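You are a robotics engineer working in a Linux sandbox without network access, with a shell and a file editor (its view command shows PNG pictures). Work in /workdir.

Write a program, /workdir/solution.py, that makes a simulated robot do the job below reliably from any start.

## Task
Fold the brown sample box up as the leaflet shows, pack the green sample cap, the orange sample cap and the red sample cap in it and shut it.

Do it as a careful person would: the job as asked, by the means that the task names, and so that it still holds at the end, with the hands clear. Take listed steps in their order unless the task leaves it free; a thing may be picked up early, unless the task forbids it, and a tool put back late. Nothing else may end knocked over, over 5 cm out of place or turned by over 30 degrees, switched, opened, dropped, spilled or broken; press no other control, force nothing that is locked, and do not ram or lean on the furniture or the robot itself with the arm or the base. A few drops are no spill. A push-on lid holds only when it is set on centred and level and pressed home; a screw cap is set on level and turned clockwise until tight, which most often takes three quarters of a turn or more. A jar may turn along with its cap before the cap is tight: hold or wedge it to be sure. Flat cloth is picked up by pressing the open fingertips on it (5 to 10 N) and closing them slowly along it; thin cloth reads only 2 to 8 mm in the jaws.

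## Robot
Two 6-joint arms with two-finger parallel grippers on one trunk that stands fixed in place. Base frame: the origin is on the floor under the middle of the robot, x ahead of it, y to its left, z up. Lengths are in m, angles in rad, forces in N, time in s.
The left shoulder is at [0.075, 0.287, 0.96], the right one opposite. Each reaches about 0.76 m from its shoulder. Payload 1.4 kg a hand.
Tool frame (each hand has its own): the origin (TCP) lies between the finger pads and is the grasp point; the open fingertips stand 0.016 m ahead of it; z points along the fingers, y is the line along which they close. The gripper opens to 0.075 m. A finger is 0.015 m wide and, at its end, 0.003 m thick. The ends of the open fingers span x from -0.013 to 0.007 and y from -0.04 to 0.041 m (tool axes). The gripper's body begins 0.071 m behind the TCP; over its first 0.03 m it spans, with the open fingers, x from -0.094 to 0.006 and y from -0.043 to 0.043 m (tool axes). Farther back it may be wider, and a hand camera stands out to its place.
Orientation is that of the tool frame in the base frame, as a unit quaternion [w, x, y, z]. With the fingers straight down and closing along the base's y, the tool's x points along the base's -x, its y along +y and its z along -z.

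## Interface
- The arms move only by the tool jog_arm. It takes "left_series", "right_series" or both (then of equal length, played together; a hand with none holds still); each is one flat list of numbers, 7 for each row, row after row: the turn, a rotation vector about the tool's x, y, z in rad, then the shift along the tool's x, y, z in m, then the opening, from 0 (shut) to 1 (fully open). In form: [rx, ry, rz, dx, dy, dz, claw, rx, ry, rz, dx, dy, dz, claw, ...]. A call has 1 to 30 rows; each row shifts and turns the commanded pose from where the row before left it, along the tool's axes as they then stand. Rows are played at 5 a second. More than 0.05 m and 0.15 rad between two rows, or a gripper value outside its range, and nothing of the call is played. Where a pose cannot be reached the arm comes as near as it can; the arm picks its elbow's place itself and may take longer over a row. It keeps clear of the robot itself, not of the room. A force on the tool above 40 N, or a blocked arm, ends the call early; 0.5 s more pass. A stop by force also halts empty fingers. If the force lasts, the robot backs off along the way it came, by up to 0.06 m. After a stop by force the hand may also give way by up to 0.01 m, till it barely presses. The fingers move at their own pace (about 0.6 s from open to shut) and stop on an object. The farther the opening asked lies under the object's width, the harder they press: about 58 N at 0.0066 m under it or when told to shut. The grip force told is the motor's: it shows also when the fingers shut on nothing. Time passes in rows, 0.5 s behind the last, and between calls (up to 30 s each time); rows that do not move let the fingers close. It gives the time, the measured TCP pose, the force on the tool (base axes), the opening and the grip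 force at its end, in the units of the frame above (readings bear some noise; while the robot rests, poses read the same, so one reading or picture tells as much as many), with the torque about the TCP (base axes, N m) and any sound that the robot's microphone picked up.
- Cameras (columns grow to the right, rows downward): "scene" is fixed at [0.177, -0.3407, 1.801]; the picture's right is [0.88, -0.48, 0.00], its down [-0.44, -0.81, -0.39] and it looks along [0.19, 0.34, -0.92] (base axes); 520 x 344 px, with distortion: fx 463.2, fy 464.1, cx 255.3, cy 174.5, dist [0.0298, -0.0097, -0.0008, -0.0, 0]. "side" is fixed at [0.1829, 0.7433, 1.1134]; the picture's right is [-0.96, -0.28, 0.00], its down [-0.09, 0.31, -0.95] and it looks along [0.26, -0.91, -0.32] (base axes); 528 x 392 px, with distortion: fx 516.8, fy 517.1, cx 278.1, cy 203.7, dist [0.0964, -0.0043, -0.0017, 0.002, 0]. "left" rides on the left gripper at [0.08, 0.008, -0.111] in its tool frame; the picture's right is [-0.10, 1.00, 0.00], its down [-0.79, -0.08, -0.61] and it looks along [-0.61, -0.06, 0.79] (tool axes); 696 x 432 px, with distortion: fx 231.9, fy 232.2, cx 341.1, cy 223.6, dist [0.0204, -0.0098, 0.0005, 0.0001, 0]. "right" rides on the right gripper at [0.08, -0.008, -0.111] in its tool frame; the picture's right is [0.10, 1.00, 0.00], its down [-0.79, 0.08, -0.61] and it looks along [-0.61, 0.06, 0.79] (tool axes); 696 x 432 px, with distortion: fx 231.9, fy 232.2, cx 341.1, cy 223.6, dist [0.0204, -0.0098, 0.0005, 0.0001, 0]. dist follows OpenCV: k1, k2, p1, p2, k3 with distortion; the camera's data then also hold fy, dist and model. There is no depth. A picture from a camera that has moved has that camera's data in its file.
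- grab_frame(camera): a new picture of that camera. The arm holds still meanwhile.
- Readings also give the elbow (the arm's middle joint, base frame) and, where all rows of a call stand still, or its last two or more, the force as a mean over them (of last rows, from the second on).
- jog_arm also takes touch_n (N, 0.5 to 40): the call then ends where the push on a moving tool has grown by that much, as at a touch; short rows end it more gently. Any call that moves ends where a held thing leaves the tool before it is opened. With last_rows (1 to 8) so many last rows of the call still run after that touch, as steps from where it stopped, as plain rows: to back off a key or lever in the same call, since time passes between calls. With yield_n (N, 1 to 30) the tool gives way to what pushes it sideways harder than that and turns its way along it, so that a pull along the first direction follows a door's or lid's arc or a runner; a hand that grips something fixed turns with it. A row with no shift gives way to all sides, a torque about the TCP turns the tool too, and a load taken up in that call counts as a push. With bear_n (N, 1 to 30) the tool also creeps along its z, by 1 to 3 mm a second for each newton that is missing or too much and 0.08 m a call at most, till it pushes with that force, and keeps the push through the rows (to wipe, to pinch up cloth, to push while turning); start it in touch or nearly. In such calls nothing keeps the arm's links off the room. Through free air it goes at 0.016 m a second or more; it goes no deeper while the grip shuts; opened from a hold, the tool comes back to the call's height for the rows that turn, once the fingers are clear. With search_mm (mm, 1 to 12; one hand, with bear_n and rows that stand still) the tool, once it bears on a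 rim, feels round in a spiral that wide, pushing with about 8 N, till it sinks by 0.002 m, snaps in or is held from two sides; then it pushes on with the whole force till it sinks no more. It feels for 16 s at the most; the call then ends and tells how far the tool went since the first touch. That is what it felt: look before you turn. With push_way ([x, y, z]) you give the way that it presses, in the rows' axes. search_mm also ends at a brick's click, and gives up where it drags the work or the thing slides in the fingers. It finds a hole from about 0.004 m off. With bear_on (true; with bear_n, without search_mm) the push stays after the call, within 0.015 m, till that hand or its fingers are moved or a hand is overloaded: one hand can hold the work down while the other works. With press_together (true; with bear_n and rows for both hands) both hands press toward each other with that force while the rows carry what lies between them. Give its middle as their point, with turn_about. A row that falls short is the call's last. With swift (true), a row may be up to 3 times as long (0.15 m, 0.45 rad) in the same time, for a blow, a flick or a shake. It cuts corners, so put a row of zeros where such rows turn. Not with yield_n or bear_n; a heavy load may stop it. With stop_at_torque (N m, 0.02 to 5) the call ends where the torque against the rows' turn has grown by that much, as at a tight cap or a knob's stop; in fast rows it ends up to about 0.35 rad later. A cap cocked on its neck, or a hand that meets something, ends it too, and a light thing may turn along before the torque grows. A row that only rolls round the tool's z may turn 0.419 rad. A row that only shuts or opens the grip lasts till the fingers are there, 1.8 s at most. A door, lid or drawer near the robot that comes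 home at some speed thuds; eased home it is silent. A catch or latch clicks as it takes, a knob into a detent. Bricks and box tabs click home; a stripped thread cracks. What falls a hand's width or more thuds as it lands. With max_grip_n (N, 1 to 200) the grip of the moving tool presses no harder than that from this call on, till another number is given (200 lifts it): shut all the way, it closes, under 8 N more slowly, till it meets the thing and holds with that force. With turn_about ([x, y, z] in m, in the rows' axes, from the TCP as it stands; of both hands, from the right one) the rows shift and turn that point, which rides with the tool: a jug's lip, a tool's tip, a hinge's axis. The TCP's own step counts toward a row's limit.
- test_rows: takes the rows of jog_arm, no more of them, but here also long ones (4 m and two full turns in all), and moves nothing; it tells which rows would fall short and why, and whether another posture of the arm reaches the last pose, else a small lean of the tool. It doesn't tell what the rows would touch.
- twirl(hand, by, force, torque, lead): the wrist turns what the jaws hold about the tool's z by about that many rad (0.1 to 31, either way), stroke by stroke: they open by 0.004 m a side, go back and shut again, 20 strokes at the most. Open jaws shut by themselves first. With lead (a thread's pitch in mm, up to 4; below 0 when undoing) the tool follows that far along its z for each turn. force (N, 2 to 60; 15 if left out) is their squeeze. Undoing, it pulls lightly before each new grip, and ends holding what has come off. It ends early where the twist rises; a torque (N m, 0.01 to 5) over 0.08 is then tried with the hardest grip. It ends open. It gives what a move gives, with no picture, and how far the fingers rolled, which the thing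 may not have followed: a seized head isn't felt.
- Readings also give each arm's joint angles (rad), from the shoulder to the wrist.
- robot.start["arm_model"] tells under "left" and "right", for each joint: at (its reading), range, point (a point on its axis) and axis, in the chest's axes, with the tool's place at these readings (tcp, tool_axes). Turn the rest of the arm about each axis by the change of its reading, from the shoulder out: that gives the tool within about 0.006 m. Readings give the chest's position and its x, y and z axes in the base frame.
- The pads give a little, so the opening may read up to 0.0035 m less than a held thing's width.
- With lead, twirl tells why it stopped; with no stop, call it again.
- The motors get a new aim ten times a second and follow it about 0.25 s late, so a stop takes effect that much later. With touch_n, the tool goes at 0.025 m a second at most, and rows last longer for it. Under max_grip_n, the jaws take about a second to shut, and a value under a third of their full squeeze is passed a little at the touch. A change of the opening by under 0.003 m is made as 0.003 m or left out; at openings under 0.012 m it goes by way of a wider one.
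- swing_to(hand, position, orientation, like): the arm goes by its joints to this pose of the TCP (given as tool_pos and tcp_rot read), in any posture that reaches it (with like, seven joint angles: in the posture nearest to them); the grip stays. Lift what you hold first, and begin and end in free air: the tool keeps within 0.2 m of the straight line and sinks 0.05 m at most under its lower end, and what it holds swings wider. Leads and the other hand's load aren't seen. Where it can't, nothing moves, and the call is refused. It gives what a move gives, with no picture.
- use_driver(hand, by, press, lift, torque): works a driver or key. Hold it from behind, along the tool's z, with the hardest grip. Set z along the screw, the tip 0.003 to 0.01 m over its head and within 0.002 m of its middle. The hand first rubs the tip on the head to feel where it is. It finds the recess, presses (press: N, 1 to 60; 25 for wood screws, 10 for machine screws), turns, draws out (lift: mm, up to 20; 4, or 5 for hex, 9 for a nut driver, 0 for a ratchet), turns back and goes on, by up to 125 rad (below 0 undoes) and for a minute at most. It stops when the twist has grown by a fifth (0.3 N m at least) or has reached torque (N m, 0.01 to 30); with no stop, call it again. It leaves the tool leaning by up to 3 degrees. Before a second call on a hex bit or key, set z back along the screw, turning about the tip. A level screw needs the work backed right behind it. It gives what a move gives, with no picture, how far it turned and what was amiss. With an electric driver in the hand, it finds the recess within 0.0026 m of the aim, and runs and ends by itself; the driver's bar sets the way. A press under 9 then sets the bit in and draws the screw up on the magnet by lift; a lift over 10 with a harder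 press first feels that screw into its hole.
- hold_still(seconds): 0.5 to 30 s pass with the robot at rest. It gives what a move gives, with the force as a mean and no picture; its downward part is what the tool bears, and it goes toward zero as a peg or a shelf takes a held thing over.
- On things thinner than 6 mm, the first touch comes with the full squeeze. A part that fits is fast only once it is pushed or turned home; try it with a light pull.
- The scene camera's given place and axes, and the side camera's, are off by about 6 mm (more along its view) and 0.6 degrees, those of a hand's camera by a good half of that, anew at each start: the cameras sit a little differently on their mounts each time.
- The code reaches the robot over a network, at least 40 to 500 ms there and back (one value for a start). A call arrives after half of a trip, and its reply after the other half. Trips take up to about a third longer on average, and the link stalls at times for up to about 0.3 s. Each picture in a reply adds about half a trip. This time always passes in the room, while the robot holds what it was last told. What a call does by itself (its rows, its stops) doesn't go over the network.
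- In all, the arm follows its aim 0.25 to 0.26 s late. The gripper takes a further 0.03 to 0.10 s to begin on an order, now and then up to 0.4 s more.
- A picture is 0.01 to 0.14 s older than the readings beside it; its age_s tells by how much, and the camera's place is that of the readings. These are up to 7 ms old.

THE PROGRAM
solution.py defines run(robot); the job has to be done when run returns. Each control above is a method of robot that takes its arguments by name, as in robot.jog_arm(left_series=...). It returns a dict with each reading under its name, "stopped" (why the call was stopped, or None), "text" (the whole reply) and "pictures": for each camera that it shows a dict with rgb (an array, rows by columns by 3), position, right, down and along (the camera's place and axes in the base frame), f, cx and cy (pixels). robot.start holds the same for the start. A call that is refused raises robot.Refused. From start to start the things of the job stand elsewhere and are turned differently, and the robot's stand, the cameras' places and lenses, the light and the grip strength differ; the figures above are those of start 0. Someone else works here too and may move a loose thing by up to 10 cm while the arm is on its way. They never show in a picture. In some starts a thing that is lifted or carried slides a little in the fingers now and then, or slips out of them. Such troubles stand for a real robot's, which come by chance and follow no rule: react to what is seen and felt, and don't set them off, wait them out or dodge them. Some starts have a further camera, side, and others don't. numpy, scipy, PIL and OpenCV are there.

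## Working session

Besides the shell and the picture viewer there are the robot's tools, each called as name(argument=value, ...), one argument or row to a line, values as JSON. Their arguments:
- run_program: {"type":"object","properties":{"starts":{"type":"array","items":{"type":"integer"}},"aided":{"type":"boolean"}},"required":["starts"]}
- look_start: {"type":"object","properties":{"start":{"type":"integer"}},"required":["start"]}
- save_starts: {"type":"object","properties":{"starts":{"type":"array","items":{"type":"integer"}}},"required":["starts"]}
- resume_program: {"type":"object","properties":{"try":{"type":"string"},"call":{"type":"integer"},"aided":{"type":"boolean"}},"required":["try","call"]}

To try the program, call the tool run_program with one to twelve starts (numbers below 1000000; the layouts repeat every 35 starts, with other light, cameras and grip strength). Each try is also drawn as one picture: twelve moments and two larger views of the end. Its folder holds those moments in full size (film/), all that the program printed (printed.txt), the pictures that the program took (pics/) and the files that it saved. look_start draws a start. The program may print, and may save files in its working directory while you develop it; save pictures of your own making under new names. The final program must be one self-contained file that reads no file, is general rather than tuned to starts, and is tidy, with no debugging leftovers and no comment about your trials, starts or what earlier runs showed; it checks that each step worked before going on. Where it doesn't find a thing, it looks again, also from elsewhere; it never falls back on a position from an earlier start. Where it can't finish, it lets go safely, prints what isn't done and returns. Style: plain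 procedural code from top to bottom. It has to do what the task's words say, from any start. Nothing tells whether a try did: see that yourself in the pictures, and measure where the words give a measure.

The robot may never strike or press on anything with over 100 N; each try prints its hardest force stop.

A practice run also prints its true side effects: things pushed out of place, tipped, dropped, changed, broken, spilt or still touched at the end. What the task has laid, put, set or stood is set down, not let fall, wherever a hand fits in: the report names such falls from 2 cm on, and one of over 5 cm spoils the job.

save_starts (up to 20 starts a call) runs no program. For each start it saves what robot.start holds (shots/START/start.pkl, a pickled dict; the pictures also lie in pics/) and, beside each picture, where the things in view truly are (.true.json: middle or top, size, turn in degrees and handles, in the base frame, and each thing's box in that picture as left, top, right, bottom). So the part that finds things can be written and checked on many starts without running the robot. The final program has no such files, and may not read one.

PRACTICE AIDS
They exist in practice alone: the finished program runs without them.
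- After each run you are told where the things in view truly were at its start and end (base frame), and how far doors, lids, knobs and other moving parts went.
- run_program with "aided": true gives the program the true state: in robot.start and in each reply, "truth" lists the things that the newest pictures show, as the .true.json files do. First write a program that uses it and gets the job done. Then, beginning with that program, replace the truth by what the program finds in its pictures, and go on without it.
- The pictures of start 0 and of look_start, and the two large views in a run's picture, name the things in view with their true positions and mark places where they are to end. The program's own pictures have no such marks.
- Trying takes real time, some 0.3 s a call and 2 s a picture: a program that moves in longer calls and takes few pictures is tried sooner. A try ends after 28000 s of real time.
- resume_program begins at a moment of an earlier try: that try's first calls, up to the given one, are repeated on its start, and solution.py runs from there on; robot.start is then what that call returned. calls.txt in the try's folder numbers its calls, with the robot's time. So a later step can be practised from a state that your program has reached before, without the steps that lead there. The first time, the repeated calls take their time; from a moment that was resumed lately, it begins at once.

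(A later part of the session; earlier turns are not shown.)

```bash
cd /workdir && ls && wc -l src/* && cat b.sh && cat src/a_arms.py
```

```text
b.sh
cal.py
cal2.py
cal3.py
callat.sh
d2.py
d2.sh
design.py
dry.py
dry2.py
exp
fit0.py
geo.py
kin.py
last.sh
ld.py
lg.py
lib0.py
lib1.py
lib2.py
lib3.py
maps.pkl
maps.py
mk.sh
mont.py
out.txt
pics
poses.pkl
probe.pkl
runs
s2.sh
scan.py
shots
show.sh
solution.py
src
start0
t.py
t2.py
v
vis.py
  322 src/a_arms.py
  270 src/b_sight.py
  157 src/c_setup.py
  279 src/d_moves.py
   74 src/dbg.py
  160 src/e_caps.py
  281 src/f_steps.py
   22 src/z_run.py
 1565 total
#!/bin/bash
cd /workdir; cat src/[a-z]_*.py src/dbg.py "$@" > solution.py; python3 -m pyflakes solution.py 2>/dev/null | head; python3 -c "compile(open('solution.py').read(),'s','exec')"
"""Folds a die-cut mailer box, packs three caps in it and shuts it, with two arms.

The flat blank first serves as a calibration target for both arms. Each crease is then started by a pinch, folded
well past its place to beat the spring of the card, and measured in the hand cameras against a jointed model.
The base frame is in metres. The box frame is in millimetres: u from the front wall to the lid, v to the left of
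that, z up from the table. Angles of tools and creases are in degrees, joint angles in radians.
"""
import re
from types import SimpleNamespace

import cv2
import numpy as np
from scipy.ndimage import (binary_fill_holes, distance_transform_edt, gaussian_filter1d, map_coordinates,
                           uniform_filter1d)
from scipy.optimize import least_squares
from scipy.spatial.transform import Rotation

HANDS = ("left", "right")
SIDE = {"left": 1, "right": -1}
OTHER = {"left": "right", "right": "left"}
TABLE = 0.74
UP = np.array([0.0, 0.0, 1.0])
FINGERS_DOWN = np.diag([-1.0, 1.0, -1.0])
WRIST_TO_TOOL = np.array([[0.0, 0, 1], [0, 1, 0], [-1, 0, 0]])
TOOL_OFFSET = np.array([0.044, 0, 0.1663])
JOINT_LOW = np.array([-2.58, -1.535, 0.27, -1.535, 0.035, -2.059])
JOINT_HIGH = np.array([3.01, 2.059, 3.054, 1.535, 3.106, 2.059])
JOINT_STIFFNESS = np.array([80, 80, 80, 10, 10, 10.0])
JOINT_FRICTION = np.radians([0.4, 1.1, 0.85, 1.0, 0.75, 0.8])
JOINT_PLAY = np.radians([0.14, 0.09, 0.08, 0.16, 0.14, 0.25])
JOINT_SAG = np.radians([0, 0, 0, 0.7, 0.7, 0.3])
FULL_GRIP = 200

NOW = SimpleNamespace(robot=None, reply=None, sounds="", box=None, free=None, caps={}, places={})
ARM = {hand: SimpleNamespace() for hand in HANDS}


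class Trouble(Exception):
    """A move was stopped or can't be made, or a check failed."""


# ---------------------------------------------------------------- geometry

def rot(vector):
    return cv2.Rodrigues(np.asarray(vector, float))[0]


def rotvec(matrix):
    return cv2.Rodrigues(matrix)[0].ravel()


def about(axis, degrees):
    return rot(np.asarray(axis, float) * np.radians(degrees))


def norm(vector):
    return float(np.linalg.norm(vector))


def sin(degrees):
    return np.sin(np.radians(degrees))


def cos(degrees):
    return np.cos(np.radians(degrees))


def wrap(degrees):
    return (degrees + 180) % 360 - 180


def facing(yaw, pitch=0.0, roll=0.0):
    """Fingers down and the camera looking toward yaw; pitch tips the fingers that way, roll to the left of it."""
    return about(UP, yaw) @ about((1, 0, 0), roll) @ about((0, -1, 0), pitch) @ FINGERS_DOWN


def fingertip(x=1.0, y=0.0):
    """A point in the plane of the fingertips, from millimetres along the tool's x and y."""
    return np.array([x, y, 16.0]) / 1000


# ---------------------------------------------------------------- arm model

def shoulder(hand):
    return np.array([0.06, 0.3 * SIDE[hand], 0.96])


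def chain(hand, q):
    """The nominal tool place and axes, and the place and axis of each joint."""
    s = SIDE[hand]
    links = (((0, 0, -s), 0, (0.02, 0, 0)), ((0, 1, 0), 0, (0, 0, 0.264)), ((0, 1, 0), np.pi / 2, (0.245, 0, 0.06)),
             ((0, 1, 0), 0, (0.074, 0, 0)), ((0, 0, s), np.pi / 2, (0, 0, 0)), ((-s, 0, 0), 0, (0, 0, 0)))
    place, turn, origins, axes = shoulder(hand), np.eye(3), [], []
    for angle, (axis, zero, link) in zip(q, links):
        origins.append(place)
        axes.append(turn @ axis)
        turn = turn @ rot(np.multiply(axis, angle - zero))
        place = place + turn @ link
    turn = turn @ WRIST_TO_TOOL
    return place + turn @ TOOL_OFFSET, turn, np.array(origins), np.array(axes)


def jacobian(hand, q, point):
    place, turn, origins, axes = chain(hand, q)
    return np.cross(axes, place + turn @ point - origins).T


def inverse(hand, place, turn):
    """The nominal joint angles for a tool pose."""
    s = SIDE[hand]
    wrist = place - turn @ TOOL_OFFSET - shoulder(hand)
    swing = np.arctan2(wrist[1], wrist[0])
    local = rot(-swing * UP) @ turn @ WRIST_TO_TOOL.T
    dip = np.arctan2(-local[2, 0], local[0, 0])
    out, up = np.hypot(*wrist[:2]) - 0.02 - 0.074 * np.cos(dip), wrist[2] + 0.074 * np.sin(dip)
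    upper, fore = 0.264, np.hypot(0.245, 0.06)
    stretch = (out ** 2 + up ** 2 - upper ** 2 - fore ** 2) / (2 * upper * fore)
    if abs(stretch) > 1:
        raise Trouble(f"the {hand} arm can't reach {np.round(place, 3)}")
    bend = np.arccos(stretch)
    lift = np.arctan2(out, up) - np.arctan2(fore * np.sin(bend), upper + fore * np.cos(bend))
    elbow = bend + np.arctan2(0.06, 0.245)
    return np.array([-s * swing, lift, elbow, dip - lift - elbow + np.pi / 2,
                     np.pi / 2 + s * np.arcsin(np.clip(local[1, 0], -1, 1)),
                     -s * np.arctan2(-local[1, 2], local[1, 1])])


def sag(hand, q):
    """How far the wrist joints give under the gripper's weight."""
    return JOINT_SAG * jacobian(hand, q, (-0.035, 0, -0.1))[2] * -8.8


def true_pose(hand, q, error):
    """The tool pose for joint readings q. error holds six joint offsets, then the shoulder's shift and tilt."""
    q = q + error[:6]
    place, turn = chain(hand, q + sag(hand, q))[:2]
    tilt = rot((*error[9:11], 0))
    return shoulder(hand) + error[6:9] + tilt @ (place - shoulder(hand)), tilt @ turn


def solve(hand, at, turn, point, spare=0.03):
    """The joint readings at which a point of the tool truly lies at the given place."""
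    error = ARM[hand].error
    tilt = rot((*error[9:11], 0)).T
    q = inverse(hand, shoulder(hand) + tilt @ (at - turn @ point - shoulder(hand) - error[6:9]), tilt @ turn)
    q = q - sag(hand, q) - error[:6]
    if np.any(q < JOINT_LOW + spare) or np.any(q > JOINT_HIGH - spare):
        raise Trouble(f"a joint of the {hand} arm is at its limit for {np.round(at, 3)}")
    return q


def can_reach(hand, at, turn):
    """Whether the fingertips get there with the joints off their limits and the arm not near its full stretch."""
    try:
        return solve(hand, at, turn, fingertip(), spare=0.1)[2] > 0.62
    except Trouble:
        return False


def less_play(hand, q):
    """Joint readings, less the play on the side that each motor pulls to."""
    return q - JOINT_PLAY * np.clip((ARM[hand].command_q - q) / (JOINT_FRICTION - JOINT_PLAY), -1, 1)


def joints(hand):
    return less_play(hand, np.delete(NOW.reply[hand + "_joint angles"], 2))


def where(hand):
    """The true place of the tool point in use, and the tool's axes."""
    place, turn = true_pose(hand, joints(hand), ARM[hand].error)
    return place + turn @ ARM[hand].aim["point"], turn


def gap(hand):
    return NOW.reply[hand + "_gripper_width"] * 1000


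# ---------------------------------------------------------------- moving

def rebase(hand):
    """Takes the measured pose as the command, as the robot does at the start and after a stop."""
    arm = ARM[hand]
    w, x, y, z = NOW.reply[hand + "_tcp_rot"]
    arm.command = np.array(NOW.reply[hand + "_tool_pos"]), Rotation.from_quat([x, y, z, w]).as_matrix()
    arm.command_q = np.delete(NOW.reply[hand + "_joint angles"], 2)


def aim_here(hand):
    arm = ARM[hand]
    arm.q, arm.heading = joints(hand), np.zeros(6)
    at, turn = where(hand)
    arm.aim.update(at=at, turn=turn, push=np.zeros(3))


def to(at=None, turn=None, gap=None, push=None, point=None):
    """A waypoint: the place of a tool point, the tool's axes, the opening in mm and the force to push with."""
    given = dict(at=at, turn=turn, gap=gap, push=push, point=point)
    return {key: value for key, value in given.items() if value is not None}


def use(hand, point):
    """Steers another point of the tool from now on."""
    aim = ARM[hand].aim
    aim.update(at=aim["at"] + aim["turn"] @ (point - aim["point"]), point=point)


def target(hand, q, aim):
    """The joint command that leads q by the friction and by what it takes to push as aimed."""
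    arm = ARM[hand]
    arm.heading = np.clip(arm.heading + (q - arm.q) / np.radians(0.15), -1, 1)
    arm.q = q
    lead = np.where(arm.heading > 0, *arm.friction) * arm.heading
    lead = lead + jacobian(hand, q, aim["point"]).T @ aim["push"] / JOINT_STIFFNESS
    return np.clip(q + lead, JOINT_LOW + 0.02, JOINT_HIGH - 0.02), aim["gap"]


def row(hand, q, opening):
    arm = ARM[hand]
    (place, turn), (new_place, new_turn) = arm.command, chain(hand, q)[:2]
    shift, twist = turn.T @ (new_place - place), rotvec(turn.T @ new_turn)
    share = 1 / max(1, norm(shift) / 0.049, norm(twist) / 0.148)
    arm.command, arm.command_q = (place + turn @ shift * share, turn @ rot(twist * share)), q
    return [float(value) for value in (*twist * share, *shift * share, np.clip(opening / 75, 0, 1))]


def play(targets, **options):
    """Plays joint commands for one or both hands. Springy card can look like a lost load: that stop is passed."""
    NOW.sounds = ""
    for _ in range(20):
        count = len(next(iter(targets.values())))
        if not count:
            return
        idle = {hand: [(arm.command_q, arm.aim["gap"])] * count for hand, arm in ARM.items()}
        series = {hand + "_series": [value for step in steps[:30] for value in row(hand, *step)]
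                  for hand, steps in targets.items()}
        NOW.reply = NOW.robot.jog_arm(**series, **options)
        text = NOW.reply["text"]
        NOW.sounds += " ".join(re.findall("heard.*", text))
        if not NOW.reply["stopped"] and "out of reach" not in text:
            targets = {hand: steps[30:] for hand, steps in targets.items()}
            continue
        for hand in HANDS:
            rebase(hand)
        stop = re.search(r"stopped in row (\d+)", text)
        if not stop or "left the tool" not in text:
            break
        done = min(int(stop.group(1)), count) - 1
        targets = {hand: steps[done:done + 1] + steps[done:] for hand, steps in {**idle, **targets}.items()}
    for hand in HANDS:
        aim_here(hand)
    raise Trouble(f"a move was cut short ({NOW.reply['stopped']})")


def blend(start, end, share):
    mixed = {key: start[key] + (end[key] - start[key]) * share for key in ("at", "push", "point")}
    return dict(mixed, gap=end["gap"], turn=start["turn"] @ rot(rotvec(start["turn"].T @ end["turn"]) * share))


def move(ways, step=0.025, turn_step=0.11, push_step=5, hold=1, **options):
    """Moves one or both hands along straight lines through their waypoints, then holds for some rows."""
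    aims = {hand: [ARM[hand].aim] for hand in ways}
    for leg in zip(*ways.values()):
        ends = {hand: (aims[hand][-1], {**aims[hand][-1], **way}) for hand, way in zip(ways, leg)}
        count = max(max(1, norm(b["at"] - a["at"]) / step, norm(b["point"] - a["point"]) / step,
                        norm(rotvec(a["turn"].T @ b["turn"])) / turn_step, norm(b["push"] - a["push"]) / push_step)
                    for a, b in ends.values())
        count = int(np.ceil(count - 1e-6))
        for hand in ways:
            aims[hand] += [blend(*ends[hand], (i + 1) / count) for i in range(count)]
    aims = {hand: steps[1:] + steps[-1:] * hold for hand, steps in aims.items()}
    poses = {hand: [solve(hand, aim["at"], aim["turn"], aim["point"]) for aim in aims[hand]] for hand in ways}
    for hand in ways:
        ARM[hand].aim = aims[hand][-1]
    play({hand: [target(hand, *pair) for pair in zip(poses[hand], aims[hand])] for hand in ways}, **options)


def go(hand, *ways, **options):
    move({hand: ways}, **options)


def travel(ways, hold=0, **options):
    """Moves one or both hands by their joints through free air."""
    aims = {hand: {**ARM[hand].aim, "push": np.zeros(3), "point": fingertip(), **way} for hand, way in ways.items()}
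    ends = {hand: (ARM[hand].q, solve(hand, aim["at"], aim["turn"], aim["point"])) for hand, aim in aims.items()}
    count = 1
    for hand in ways:
        poses = [chain(hand, q) for q in np.linspace(*ends[hand], 11)]
        for a, b in zip(poses, poses[1:]):
            count = max(count, 10 * norm(b[0] - a[0]) / 0.04, 10 * norm(rotvec(a[1].T @ b[1])) / 0.125)
        ARM[hand].aim = aims[hand]
    shares = np.minimum(1, np.arange(1, np.ceil(count) + 1 + hold) / np.ceil(count))
    play({hand: [target(hand, a + (b - a) * share, aims[hand]) for share in shares]
          for hand, (a, b) in ends.items()}, **options)


def settle(hand, tries=2):
    """Learns each joint's friction from where it came to rest, and closes in on the aim."""
    arm = ARM[hand]
    for left in range(tries, -1, -1):
        arm.q = joints(hand)
        lag = (arm.command_q - arm.q) * arm.heading
        for j in np.flatnonzero(np.abs(arm.heading) > 0.99):
            arm.friction[int(arm.heading[j] < 0), j] = np.clip(lag[j], 0.2 * JOINT_FRICTION[j], 2.4 * JOINT_FRICTION[j])
        if not left or norm(where(hand)[0] - arm.aim["at"]) < 0.0012:
            return
        go(hand, to(), hold=2)


def servo(hand, ways, most, **options):
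    """Follows waypoints against a load, pushing harder (up to most newtons) for what it falls short."""
    for way in ways:
        go(hand, way, **options)
        aim = ARM[hand].aim
        levers = jacobian(hand, joints(hand), aim["point"])
        push = aim["push"] + 0.6 * np.linalg.solve(levers / JOINT_STIFFNESS @ levers.T, aim["at"] - where(hand)[0])
        aim["push"] = push * most / max(most, norm(push))


def wait(seconds):
    NOW.reply = NOW.robot.hold_still(seconds=seconds)
```

```bash
cd /workdir && cat src/b_sight.py
```

```text
# ---------------------------------------------------------------- box model

def rectangle(u0, u1, v0, v1):
    return [(u0, v0), (u1, v0), (u1, v1), (u0, v1)]


def blank_panels():
    """name -> (parent, a point on the crease, the way the panel points when flat, convex outlines), in mm."""
    panels = {
        "front": ("base", (-66.7, 0), (-1, 0), [rectangle(-107.7, -66.7, -101.5, 101.5)]),
        "top": ("front", (-107.7, 0), (-1, 0), [rectangle(-114.5, -107.7, -97, 97)]),
        "inner": ("top", (-114.5, 0), (-1, 0), [rectangle(-154.5, -114.5, -97, 97), rectangle(-157.5, -154, 40, 73),
                                                rectangle(-157.5, -154, -73, -40)]),
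        "back": ("base", (66.6, 0), (1, 0), [rectangle(66.6, 107.5, -101.5, 101.5)]),
        "lid": ("back", (107.5, 0), (1, 0), [rectangle(107.5, 230.5, -97, 97)]),
        "flap": ("lid", (230.5, 0), (1, 0), [[(230.5, -91), (262.7, -80), (262.7, 80), (230.5, 91)]])}
    front_ear = np.array([(-63.2, 104.5), (-116.8, 104.5), (-116.8, 130.2), (-100, 141), (-63.2, 141)])
    back_ear = np.array([(63.2, 104.5), (110, 104.5), (110, 130.5), (92, 141), (63.2, 141)])
    wing = np.array([(114, 97), (117, 107.5), (127, 118.5), (137, 124.5), (149, 129.5), (210.5, 129.5), (222, 97)])
    for name, s in SIDE.items():
        panels[name + " side"] = ("base", (0, s * 101.5), (0, s), [rectangle(-63.2, 63.2, s * 101.5, s * 142.5)])
        panels[name + " front ear"] = (name + " side", (-63.2, 0), (-1, 0), [front_ear * (1, s)])
        panels[name + " back ear"] = (name + " side", (63.2, 0), (1, 0), [back_ear * (1, s)])
        panels[name + " wing"] = ("lid", (0, s * 97), (0, s), [wing * (1, s)])
    return panels


def flat(points):
    return np.insert(np.asarray(points, float), 2, 0, axis=-1)


def edge_samples(outline):
    """Points every few millimetres along an outline, with the outward direction at each."""
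    samples = []
    for a, b in zip(outline, np.roll(outline, -1, axis=0)):
        length = norm(b - a)
        out = np.cross(b - a, UP) / length
        out *= np.sign(out @ (a - outline.mean(0)))
        samples += [(a + (b - a) * s / length, out) for s in np.arange(length % 0.005 / 2 + 0.0025, length, 0.005)]
    return np.array(samples)


PANELS = blank_panels()
OUTLINES = [("base", flat(rectangle(-66.7, 66.6, -101.5, 101.5)) / 1000)]
OUTLINES += [(name, flat(outline) / 1000) for name, panel in PANELS.items() for outline in panel[3]]
EDGES = [edge_samples(outline) for _, outline in OUTLINES]
HALF_CARD = 0.0015
POSE = ("x", "y", "yaw")


def panel_frames(box):
    """For each panel, the shift and turn that take its flat outline to the base frame."""
    frames = {"base": (np.array([box["x"], box["y"], TABLE + HALF_CARD]), about(UP, box["yaw"]))}
    for name, (parent, crease, out, _) in PANELS.items():
        place, turn = frames[parent]
        crease, fold = flat(crease) / 1000, about((out[1], -out[0], 0), box[name])
        frames[name] = place + turn @ (crease - fold @ crease), turn @ fold
    return frames


def solids(box):
    """The corners of each convex piece of card, in the base frame."""
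    frames = panel_frames(box)
    return [frames[name][0] + np.vstack([outline + HALF_CARD * UP, outline - HALF_CARD * UP]) @ frames[name][1].T
            for name, outline in OUTLINES]


def edge_points(box):
    """For each edge sample: its place, the outward direction and the panel's normal, in the base frame."""
    frames = panel_frames(box)
    parts = []
    for (name, _), samples in zip(OUTLINES, EDGES):
        place, turn = frames[name]
        parts.append([place + samples[:, 0] @ turn.T, samples[:, 1] @ turn.T, np.tile(turn[:, 2], (len(samples), 1))])
    return [np.vstack(column) for column in zip(*parts)]


def paint(shape, pieces):
    mask = np.zeros(shape, np.uint8)
    for piece in pieces:
        cv2.fillConvexPoly(mask, cv2.convexHull(np.int32(np.clip(piece, -4000, 4000) * 8)), 1, shift=3)
    return mask


def along(u, v, z):
    """A direction or force in the box's axes."""
    return about(UP, NOW.box["yaw"]) @ np.array([u, v, z], float)


def spot(u, v, z=0.0):
    """A place in the box's frame."""
    return np.array([NOW.box["x"], NOW.box["y"], TABLE]) + along(u, v, z) / 1000


def in_box(place):
    return about(UP, -NOW.box["yaw"]) @ (place - spot(0, 0)) * 1000


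# ---------------------------------------------------------------- pictures

MOUNT = {"left": (np.array([0.0804, 0.0078, -0.111]), rot([-0.4963, -0.5477, 1.6016])),
         "right": (np.array([0.0804, -0.0079, -0.1104]), rot([-0.5335, -0.4838, 1.4154]))}
CELL = 0.004
GRID = np.stack(np.meshgrid(np.arange(0, 0.9, CELL), np.arange(-0.7, 0.7, CELL), indexing="ij"), axis=-1)
CARD_OVER_TABLE = 0.18


def mount(hand, error):
    """The camera's pose in the tool frame. The last six entries of error are its shift and turn."""
    return MOUNT[hand][0] + error[11:14], rot(error[14:17]) @ MOUNT[hand][1]


def camera_pose(hand, q, error):
    (place, turn), (offset, tilt) = true_pose(hand, q, error), mount(hand, error)
    return place + turn @ offset, turn @ tilt


def project(view, points, pose=None):
    place, turn = pose or view.pose
    seen = (points - place) @ turn
    x, y = np.moveaxis(seen[..., :2] / np.maximum(seen[..., 2:], 1e-3), -1, 0)
    k1, k2, p1, p2, k3 = view.dist
    r2 = np.minimum(x * x + y * y, 4)
    gain = 1 + r2 * (k1 + r2 * (k2 + r2 * k3))
    return np.stack([view.f * (x * gain + 2 * p1 * x * y + p2 * (r2 + 2 * x * x)) + view.cx,
                     view.fy * (y * gain + p1 * (r2 + 2 * y * y) + 2 * p2 * x * y) + view.cy], axis=-1)


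def from_above(view, image, height=0.0):
    """An image as it falls on a level plane over the table, cell by cell of GRID."""
    pixels = np.float32(project(view, np.insert(GRID, 2, TABLE + height, axis=-1)))
    return cv2.remap(np.float32(image), pixels[..., 0], pixels[..., 1], cv2.INTER_LINEAR)


def cell(points):
    """Places as (column, row) of GRID."""
    return ((points[..., :2] - GRID[0, 0]) / CELL)[..., ::-1]


def sample(image, pixels):
    return map_coordinates(image, [pixels[..., 1], pixels[..., 0]], order=1)


def classify(view):
    """Adds the picture's log colours, its warmth, and card: 1 on card, -1 on the table, 0 on anything else."""
    view.logs = np.log(cv2.GaussianBlur(np.float32(view.rgb), (0, 0), 0.8) + 2)
    red, green, blue = np.moveaxis(view.logs, -1, 0)
    view.warmth = red - blue
    beige = (np.abs(green - (red + blue) / 2) < 0.12) & (red > np.log(30))
    near = (np.abs(GRID - (0.4, 0)) < (0.22, 0.4)).all(-1) & (from_above(view, beige) > 0.99)
    light, warmth = from_above(view, red)[near], from_above(view, view.warmth)[near]
    view.light = red - np.percentile(np.append(light, 0), 80)
    bright = from_above(view, view.light)[near] > -0.7
    counts = gaussian_filter1d(np.histogram(warmth[bright], 80, (0, 0.8))[0] + 1.0, 1.5)
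    shift = round(CARD_OVER_TABLE * 100)
    table = (8 + np.argmax(counts[8:46] * counts[8 + shift:46 + shift]) + 0.5) / 100
    excess = view.warmth - table
    known = beige & (excess > -0.09) & (excess < 0.42) & ((view.light > -1) | (excess > CARD_OVER_TABLE))
    view.card = np.float32(np.clip((excess - CARD_OVER_TABLE / 2) / 0.05, -1, 1) * known)
    return view


def take_view(camera):
    """A new picture with the camera's true pose. A hand camera's given pose tells the joint readings for it."""
    view = SimpleNamespace(**NOW.robot.grab_frame(camera=camera)["pictures"][camera], camera=camera)
    axes = Rotation.from_matrix(np.array([view.right, view.down, view.along]).T).as_matrix()
    view.pose = np.array(view.position), axes
    if camera in HANDS:
        turn = axes @ MOUNT[camera][1].T
        view.q = less_play(camera, inverse(camera, view.position - turn @ MOUNT[camera][0], turn))
        view.pose = camera_pose(camera, view.q, ARM[camera].error)
    return classify(view)


# ---------------------------------------------------------------- finding the box

def silhouette(view, box, pose=None):
    return paint(view.card.shape, [project(view, solid, pose) for solid in solids(box)])


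def search(views, box, turns, reach):
    """Slides the box's outline over the table in the given turns, and gives the best place in each, best first."""
    maps = [from_above(view, view.card, 0.003) for view in views]
    middle = np.array([box["x"], box["y"]])
    half = 90
    found = []
    for turn in turns:
        score = 0
        for view, seen in zip(views, maps):
            eye = view.pose[0]
            shadows = [eye + (solid - eye) * (eye[2] - TABLE - 0.003) / np.maximum(eye[2] - solid[:, 2:], 0.02)
                       for solid in solids({**box, "yaw": box["yaw"] + turn})]
            mask = paint((2 * half + 1,) * 2, [cell(shadow) - cell(middle) + half for shadow in shadows])
            score = score + cv2.filter2D(seen, -1, 2.0 * mask - cv2.dilate(mask, np.ones((9, 9))),
                                         borderType=cv2.BORDER_CONSTANT)
        score[np.linalg.norm(GRID - middle, axis=-1) > reach] = -np.inf
        x, y = GRID.reshape(-1, 2)[score.argmax()]
        found.append((score.max(), {**box, "x": x, "y": y, "yaw": box["yaw"] + turn}))
    return [box for _, box in sorted(found, key=lambda pair: -pair[0])]


def match_edges(view, box, pose, reach):
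    """Looks for the step from card to table within reach pixels of each edge on the box's silhouette."""
    places, outs, normals = edge_points(box)
    middle = project(view, places, pose)
    across = (project(view, places + 0.001 * np.cross(outs, normals), pose) - middle)[:, ::-1] * (1, -1)
    across /= np.linalg.norm(across, axis=1, keepdims=True) + 1e-9
    across *= np.sign(((project(view, places + 0.001 * outs, pose) - middle) * across).sum(1))[:, None]
    faces = HALF_CARD * np.sign(((project(view, places + 0.001 * normals, pose) - middle) * across).sum(1))[:, None]
    pixels = project(view, places + faces * normals, pose)
    mask = np.float32(silhouette(view, box, pose))
    exposed = sum(sample(mask, pixels + across * far) for far in (2.5, 4.5, 7)) < 0.1
    exposed &= (np.abs(sample(view.card, pixels + across * 4)) > 0.3) & (np.abs(sample(view.card, pixels - across * 4)) > 0.3)
    offsets = np.arange(-reach - 5, reach + 5.1, 0.5)
    lines = pixels[:, None] + across[:, None] * offsets[:, None]
    means = uniform_filter1d(sample(view.card, lines), 7, axis=1)
    steps = means[:, :-12] - means[:, 12:]
    slopes = -gaussian_filter1d(sample(view.warmth, lines), 2, axis=1, order=1)[:, 6:-6] * (steps > 1.2)
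    best = np.clip((slopes * (1 - 0.3 * np.abs(offsets[6:-6]) / reach)).argmax(1), 2, slopes.shape[1] - 3)
    window = best[:, None] + np.arange(-2, 3)
    weights = np.maximum(np.take_along_axis(slopes, window, 1), 0) ** 2
    found = (weights * offsets[6:-6][window]).sum(1) / (weights.sum(1) + 1e-12)
    good = np.flatnonzero(exposed & (weights.min(1) > 0) & (np.abs(found) < reach))
    return SimpleNamespace(index=good, faces=faces[good], across=across[good], exposed=int(exposed.sum()),
                           pixels=pixels[good] + across[good] * found[good, None])


def fit(views, box, spread, slack, reaches):
    """Fits the box's entries named in spread, and each camera's pose within slack (m, rad), to the card's edges."""
    names = list(spread)
    scales = np.r_[list(spread.values()), np.tile(np.repeat(slack, 3), len(views))]

    def unpack(x):
        x = x * scales
        moved = {**box, **{name: box[name] + change for name, change in zip(names, x)}}
        shifts = x[len(names):].reshape(-1, 6)
        return moved, [(view.pose[0] + s[:3], rot(s[3:]) @ view.pose[1]) for view, s in zip(views, shifts)]

    def misses(x):
        moved, poses = unpack(x)
        places, _, normals = edge_points(moved)
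        return np.concatenate([((project(view, places[m.index] + m.faces * normals[m.index], pose) - m.pixels)
                                * m.across).sum(1) for view, pose, m in zip(views, poses, matches)])

    x = np.zeros(len(scales))
    for reach in reaches:
        moved, poses = unpack(x)
        matches = [match_edges(view, moved, pose, reach) for view, pose in zip(views, poses)]
        for _ in range(4):
            miss = misses(x)
            weight = 1 / np.sqrt(1 + (miss / max(0.7, reach / 5)) ** 2)
            slope = np.array([misses(x + 1e-4 * unit) - miss for unit in np.eye(len(x))]).T / 1e-4 * weight[:, None]
            certainty = slope.T @ slope + np.eye(len(x))
            x = x - np.linalg.solve(certainty, slope.T @ (miss * weight) + x)
    moved, poses = unpack(x)
    hits = int((np.abs(misses(x)) < 1.2).sum())
    return SimpleNamespace(box=moved, poses=poses, hits=hits, share=hits / max(1, sum(m.exposed for m in matches)),
                           doubt=np.linalg.inv(certainty) * np.outer(scales, scales))


def coverage(views, box):
    """How much more card than table the box's silhouettes cover, in pixels."""
    return sum(view.card[silhouette(view, box) > 0].sum() for view in views)


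def scan(views, box, name, low, high):
    """The angle of one crease that covers best; the present one, where the pictures don't tell."""
    return max(np.arange(low, high + 1, 4.0), key=lambda a: coverage(views, {**box, name: a}) - 0.5 * abs(a - box[name]))
```

```bash
cd /workdir && cat src/c_setup.py
```

```text
# ---------------------------------------------------------------- calibration

# x, y toward the hand's own side, height, then yaw, pitch and roll toward the other side
CALIBRATION_POSES = ((0.36, 0.14, 0.20, 0, 8, 12), (0.36, 0.24, 0.13, 75, 15, 0), (0.38, 0.17, 0.09, 0, 12, 50),
                     (0.45, 0.08, 0.11, 10, 28, 0), (0.35, 0.05, 0.10, 10, 25, -35), (0.36, 0.02, 0.10, -55, 0, 12),
                     (0.29, 0.06, 0.10, 20, 0, 0))
ARM_DOUBT = np.repeat([0.04, 0.006, 0.014, 0.003, 0.006], [6, 3, 2, 3, 3])
FINGER_APEXES = np.array([(0.0065, -0.0395, 0.016), (0.0065, 0.0395, 0.016)])


def resting(hand):
    return to(np.array([0.28, 0.33 * SIDE[hand], 0.91]), facing(0))


def rest(*hands):
    away = [hand for hand in hands if norm(ARM[hand].aim["at"] - resting(hand)["at"]) > 0.02]
    if away:
        travel({hand: resting(hand) for hand in away})


def find_apexes(view):
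    """Where the two open fingertips end in a hand camera's picture; not a number where the background is dark."""
    apexes = np.full((2, 2), np.nan)
    for k, (column, line) in enumerate(np.int32(project(view, FINGER_APEXES, MOUNT[view.camera]))):
        patch = np.float32(view.rgb[line - 16:line + 16, column - 20:column + 20, 0])
        patch = cv2.resize(cv2.GaussianBlur(patch, (0, 0), 0.6), None, fx=4, fy=4, interpolation=cv2.INTER_CUBIC)
        dark, light = np.percentile(patch, 2), np.median(patch[:40])
        labels = cv2.connectedComponents(np.uint8(patch < (dark + light) / 2))[1]
        lines, columns = np.nonzero(labels == np.bincount(labels[-1], minlength=2)[1:].argmax() + 1)
        if light > 2 * dark and len(lines) and lines.min() > 8:
            apexes[k] = column - 20.375 + columns[lines < lines.min() + 4].mean() / 4, line - 16.5 + lines.min() / 4
    return apexes


def fit_arms(views, box):
    """Fits both arms' errors to the camera poses seen against the blank. Gives the worst view's misfit."""
    middle = np.array([box["x"], box["y"], TABLE])
    noise = np.diag(np.repeat([0.0005, 0.002], 3) ** 2)
    weights = [np.linalg.cholesky(np.linalg.inv(view.doubt + noise)).T for view in views]
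    apexes = {view.camera: (view, np.ma.median(np.ma.masked_invalid(
        [other.apexes for other in views if other.camera == view.camera]), axis=0)) for view in views}
    scales = np.r_[ARM_DOUBT, ARM_DOUBT, 0.03, 0.03, 0.1]

    def misses(x):
        x = x * scales
        errors, shift, turn = dict(zip(HANDS, x[:34].reshape(2, 17))), flat(x[34:36]), rot(x[36] * UP)
        parts = []
        for view, weight in zip(views, weights):
            place, axes = camera_pose(view.camera, view.q, errors[view.camera])
            seen_place, seen_axes = middle + shift + turn @ (view.seen[0] - middle), turn @ view.seen[1]
            parts.append(weight @ np.r_[place - seen_place, rotvec(axes @ seen_axes.T)])
        for hand, (view, pixels) in apexes.items():
            parts.append(np.ma.filled(project(view, FINGER_APEXES, mount(hand, errors[hand])) - pixels, 0).ravel() / 0.6)
        return np.concatenate(parts + [x / scales])

    result = least_squares(misses, np.zeros(len(scales)), loss="soft_l1", f_scale=2, ftol=1e-4)
    x = result.x * scales
    for hand, error in zip(HANDS, x[:34].reshape(2, 17)):
        ARM[hand].error = error
        aim_here(hand)
    for view in views:
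        view.pose = camera_pose(view.camera, view.q, ARM[view.camera].error)
    NOW.box = {**box, "x": box["x"] + x[34], "y": box["y"] + x[35], "yaw": box["yaw"] + np.degrees(x[36])}
    return np.sqrt((result.fun[:6 * len(views)].reshape(-1, 6) ** 2).mean(1)).max()


def sight_blank(view, box):
    """Adds to a view the pose that its camera must have if the flat blank lies as box says."""
    near = search([view], box, np.arange(-9, 10, 3), 0.08)[0]
    turn = about(UP, box["yaw"] - near["yaw"])
    place = flat([box["x"], box["y"]]) + turn @ (view.pose[0] - flat([near["x"], near["y"]]))
    result = fit([SimpleNamespace(**{**vars(view), "pose": (place, turn @ view.pose[1])})], box, {}, (0.015, 0.06),
                 (20, 14, 9, 6, 4, 3))
    view.seen, view.doubt, view.apexes = result.poses[0], result.doubt * 2, find_apexes(view)
    return result.hits > 60 and result.share > 0.75


def calibrate():
    """Finds the flat blank and looks at it from many postures with each hand."""
    for _ in range(3):
        travel({hand: dict(resting(hand), gap=75) for hand in HANDS}, hold=3)
        overview = [take_view(camera) for camera in ("scene", *HANDS)]
        blank = {"x": 0.4, "y": 0.0, "yaw": 0.0, **dict.fromkeys(PANELS, 0.0)}
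        blank = search(overview, blank, np.arange(0, 360, 6), 0.35)[0]
        views = []
        for hand in HANDS:
            s = SIDE[hand]
            for x, y, height, yaw, pitch, roll in CALIBRATION_POSES:
                travel({hand: to(np.array([x, s * y, TABLE + height]), facing(-s * yaw, pitch, -s * roll))}, hold=4)
                settle(hand, tries=0)
                view = take_view(hand)
                if sight_blank(view, blank):
                    views.append(view)
                    if len(views) == 1 or views[-2].camera != hand:
                        fit_arms(views, blank)
            travel({hand: to(np.array([0.3, s * 0.15, 0.9]), facing(0))})
            rest(hand)
        if all(sum(view.camera == hand for view in views) >= 5 for hand in HANDS) and fit_arms(views, blank) < 3:
            for view in overview[1:]:
                view.pose = camera_pose(view.camera, view.q, ARM[view.camera].error)
            return overview + views
    raise Trouble("the flat box wasn't seen well enough to calibrate the arms")


# ---------------------------------------------------------------- table and caps

CAPS = ("green", "orange", "red")
CAP_RADIUS, CAP_HEIGHT = 0.029, 0.026


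def cap_colours(view):
    red, green, blue = np.moveaxis(view.logs, -1, 0)
    fiery = (red - green > 0.42) & (red - blue > 0.9)
    yellowish = green - blue > 0.6 * (red - green)
    return {"green": (green - red > 0.55) & (green - blue > 0.38), "orange": fiery & yellowish, "red": fiery & ~yellowish}


def find_cap(views, colour):
    """The place of a cap in the nearest view that shows it whole, or None."""
    found = []
    for view in views:
        mask = np.uint8(from_above(view, cap_colours(view)[colour], CAP_HEIGHT / 2) > 0.5)
        for contour in cv2.findContours(mask, cv2.RETR_EXTERNAL, cv2.CHAIN_APPROX_SIMPLE)[0]:
            moments = cv2.moments(cv2.convexHull(contour))
            if moments["m00"] < 80:
                continue
            place = GRID[0, 0] + CELL * np.array([moments["m01"], moments["m10"]]) / moments["m00"]
            sight = np.append(place, TABLE) - view.pose[0]
            radius = CAP_RADIUS - CELL / 2
            whole = np.pi * radius ** 2 + 2 * radius * CAP_HEIGHT * norm(sight[:2]) / -sight[2]
            misfit = abs(moments["m00"] * CELL ** 2 / whole - 1)
            if misfit < 0.25 and place[0] < 0.78 and abs(place[1]) < 0.58:
                found.append((norm(sight) + 2 * misfit, *place))
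    return np.array(min(found)[1:]) if found else None


def map_table(views):
    """Marks the cells that more views show as table or card than as floor, leaflet or anything else."""
    votes = 0
    for view in views:
        labels = cv2.connectedComponents(cv2.erode(np.uint8(view.card != 0), np.ones((3, 3))))[1]
        table = (labels > 0) & (np.bincount(labels.ravel())[labels] > 6000)
        grey = (view.light < -0.7) & (view.logs[..., 1] - view.logs[..., 0] < 0.15)
        caps = cv2.dilate(np.uint8(sum(cap_colours(view).values())), np.ones((9, 9))) > 0
        votes = votes + from_above(view, np.where(table, 1, np.where(grey | caps, 0, -1)))
    disc = cv2.getStructuringElement(cv2.MORPH_ELLIPSE, (19, 19))
    free = cv2.morphologyEx(np.uint8(votes > 0.5), cv2.MORPH_CLOSE, disc) & (votes > -1.5)
    labels = cv2.connectedComponents(cv2.morphologyEx(free, cv2.MORPH_OPEN, disc))[1]
    NOW.free = binary_fill_holes(labels == np.bincount(labels[labels > 0]).argmax())


def room(start, way):
    """How far the free table goes from a place in a direction."""
    steps = np.arange(0, 0.7, CELL)
    return steps[np.argmin(sample(np.float32(NOW.free), cell(np.array(start) + np.outer(steps, way))) > 0.5)]
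```

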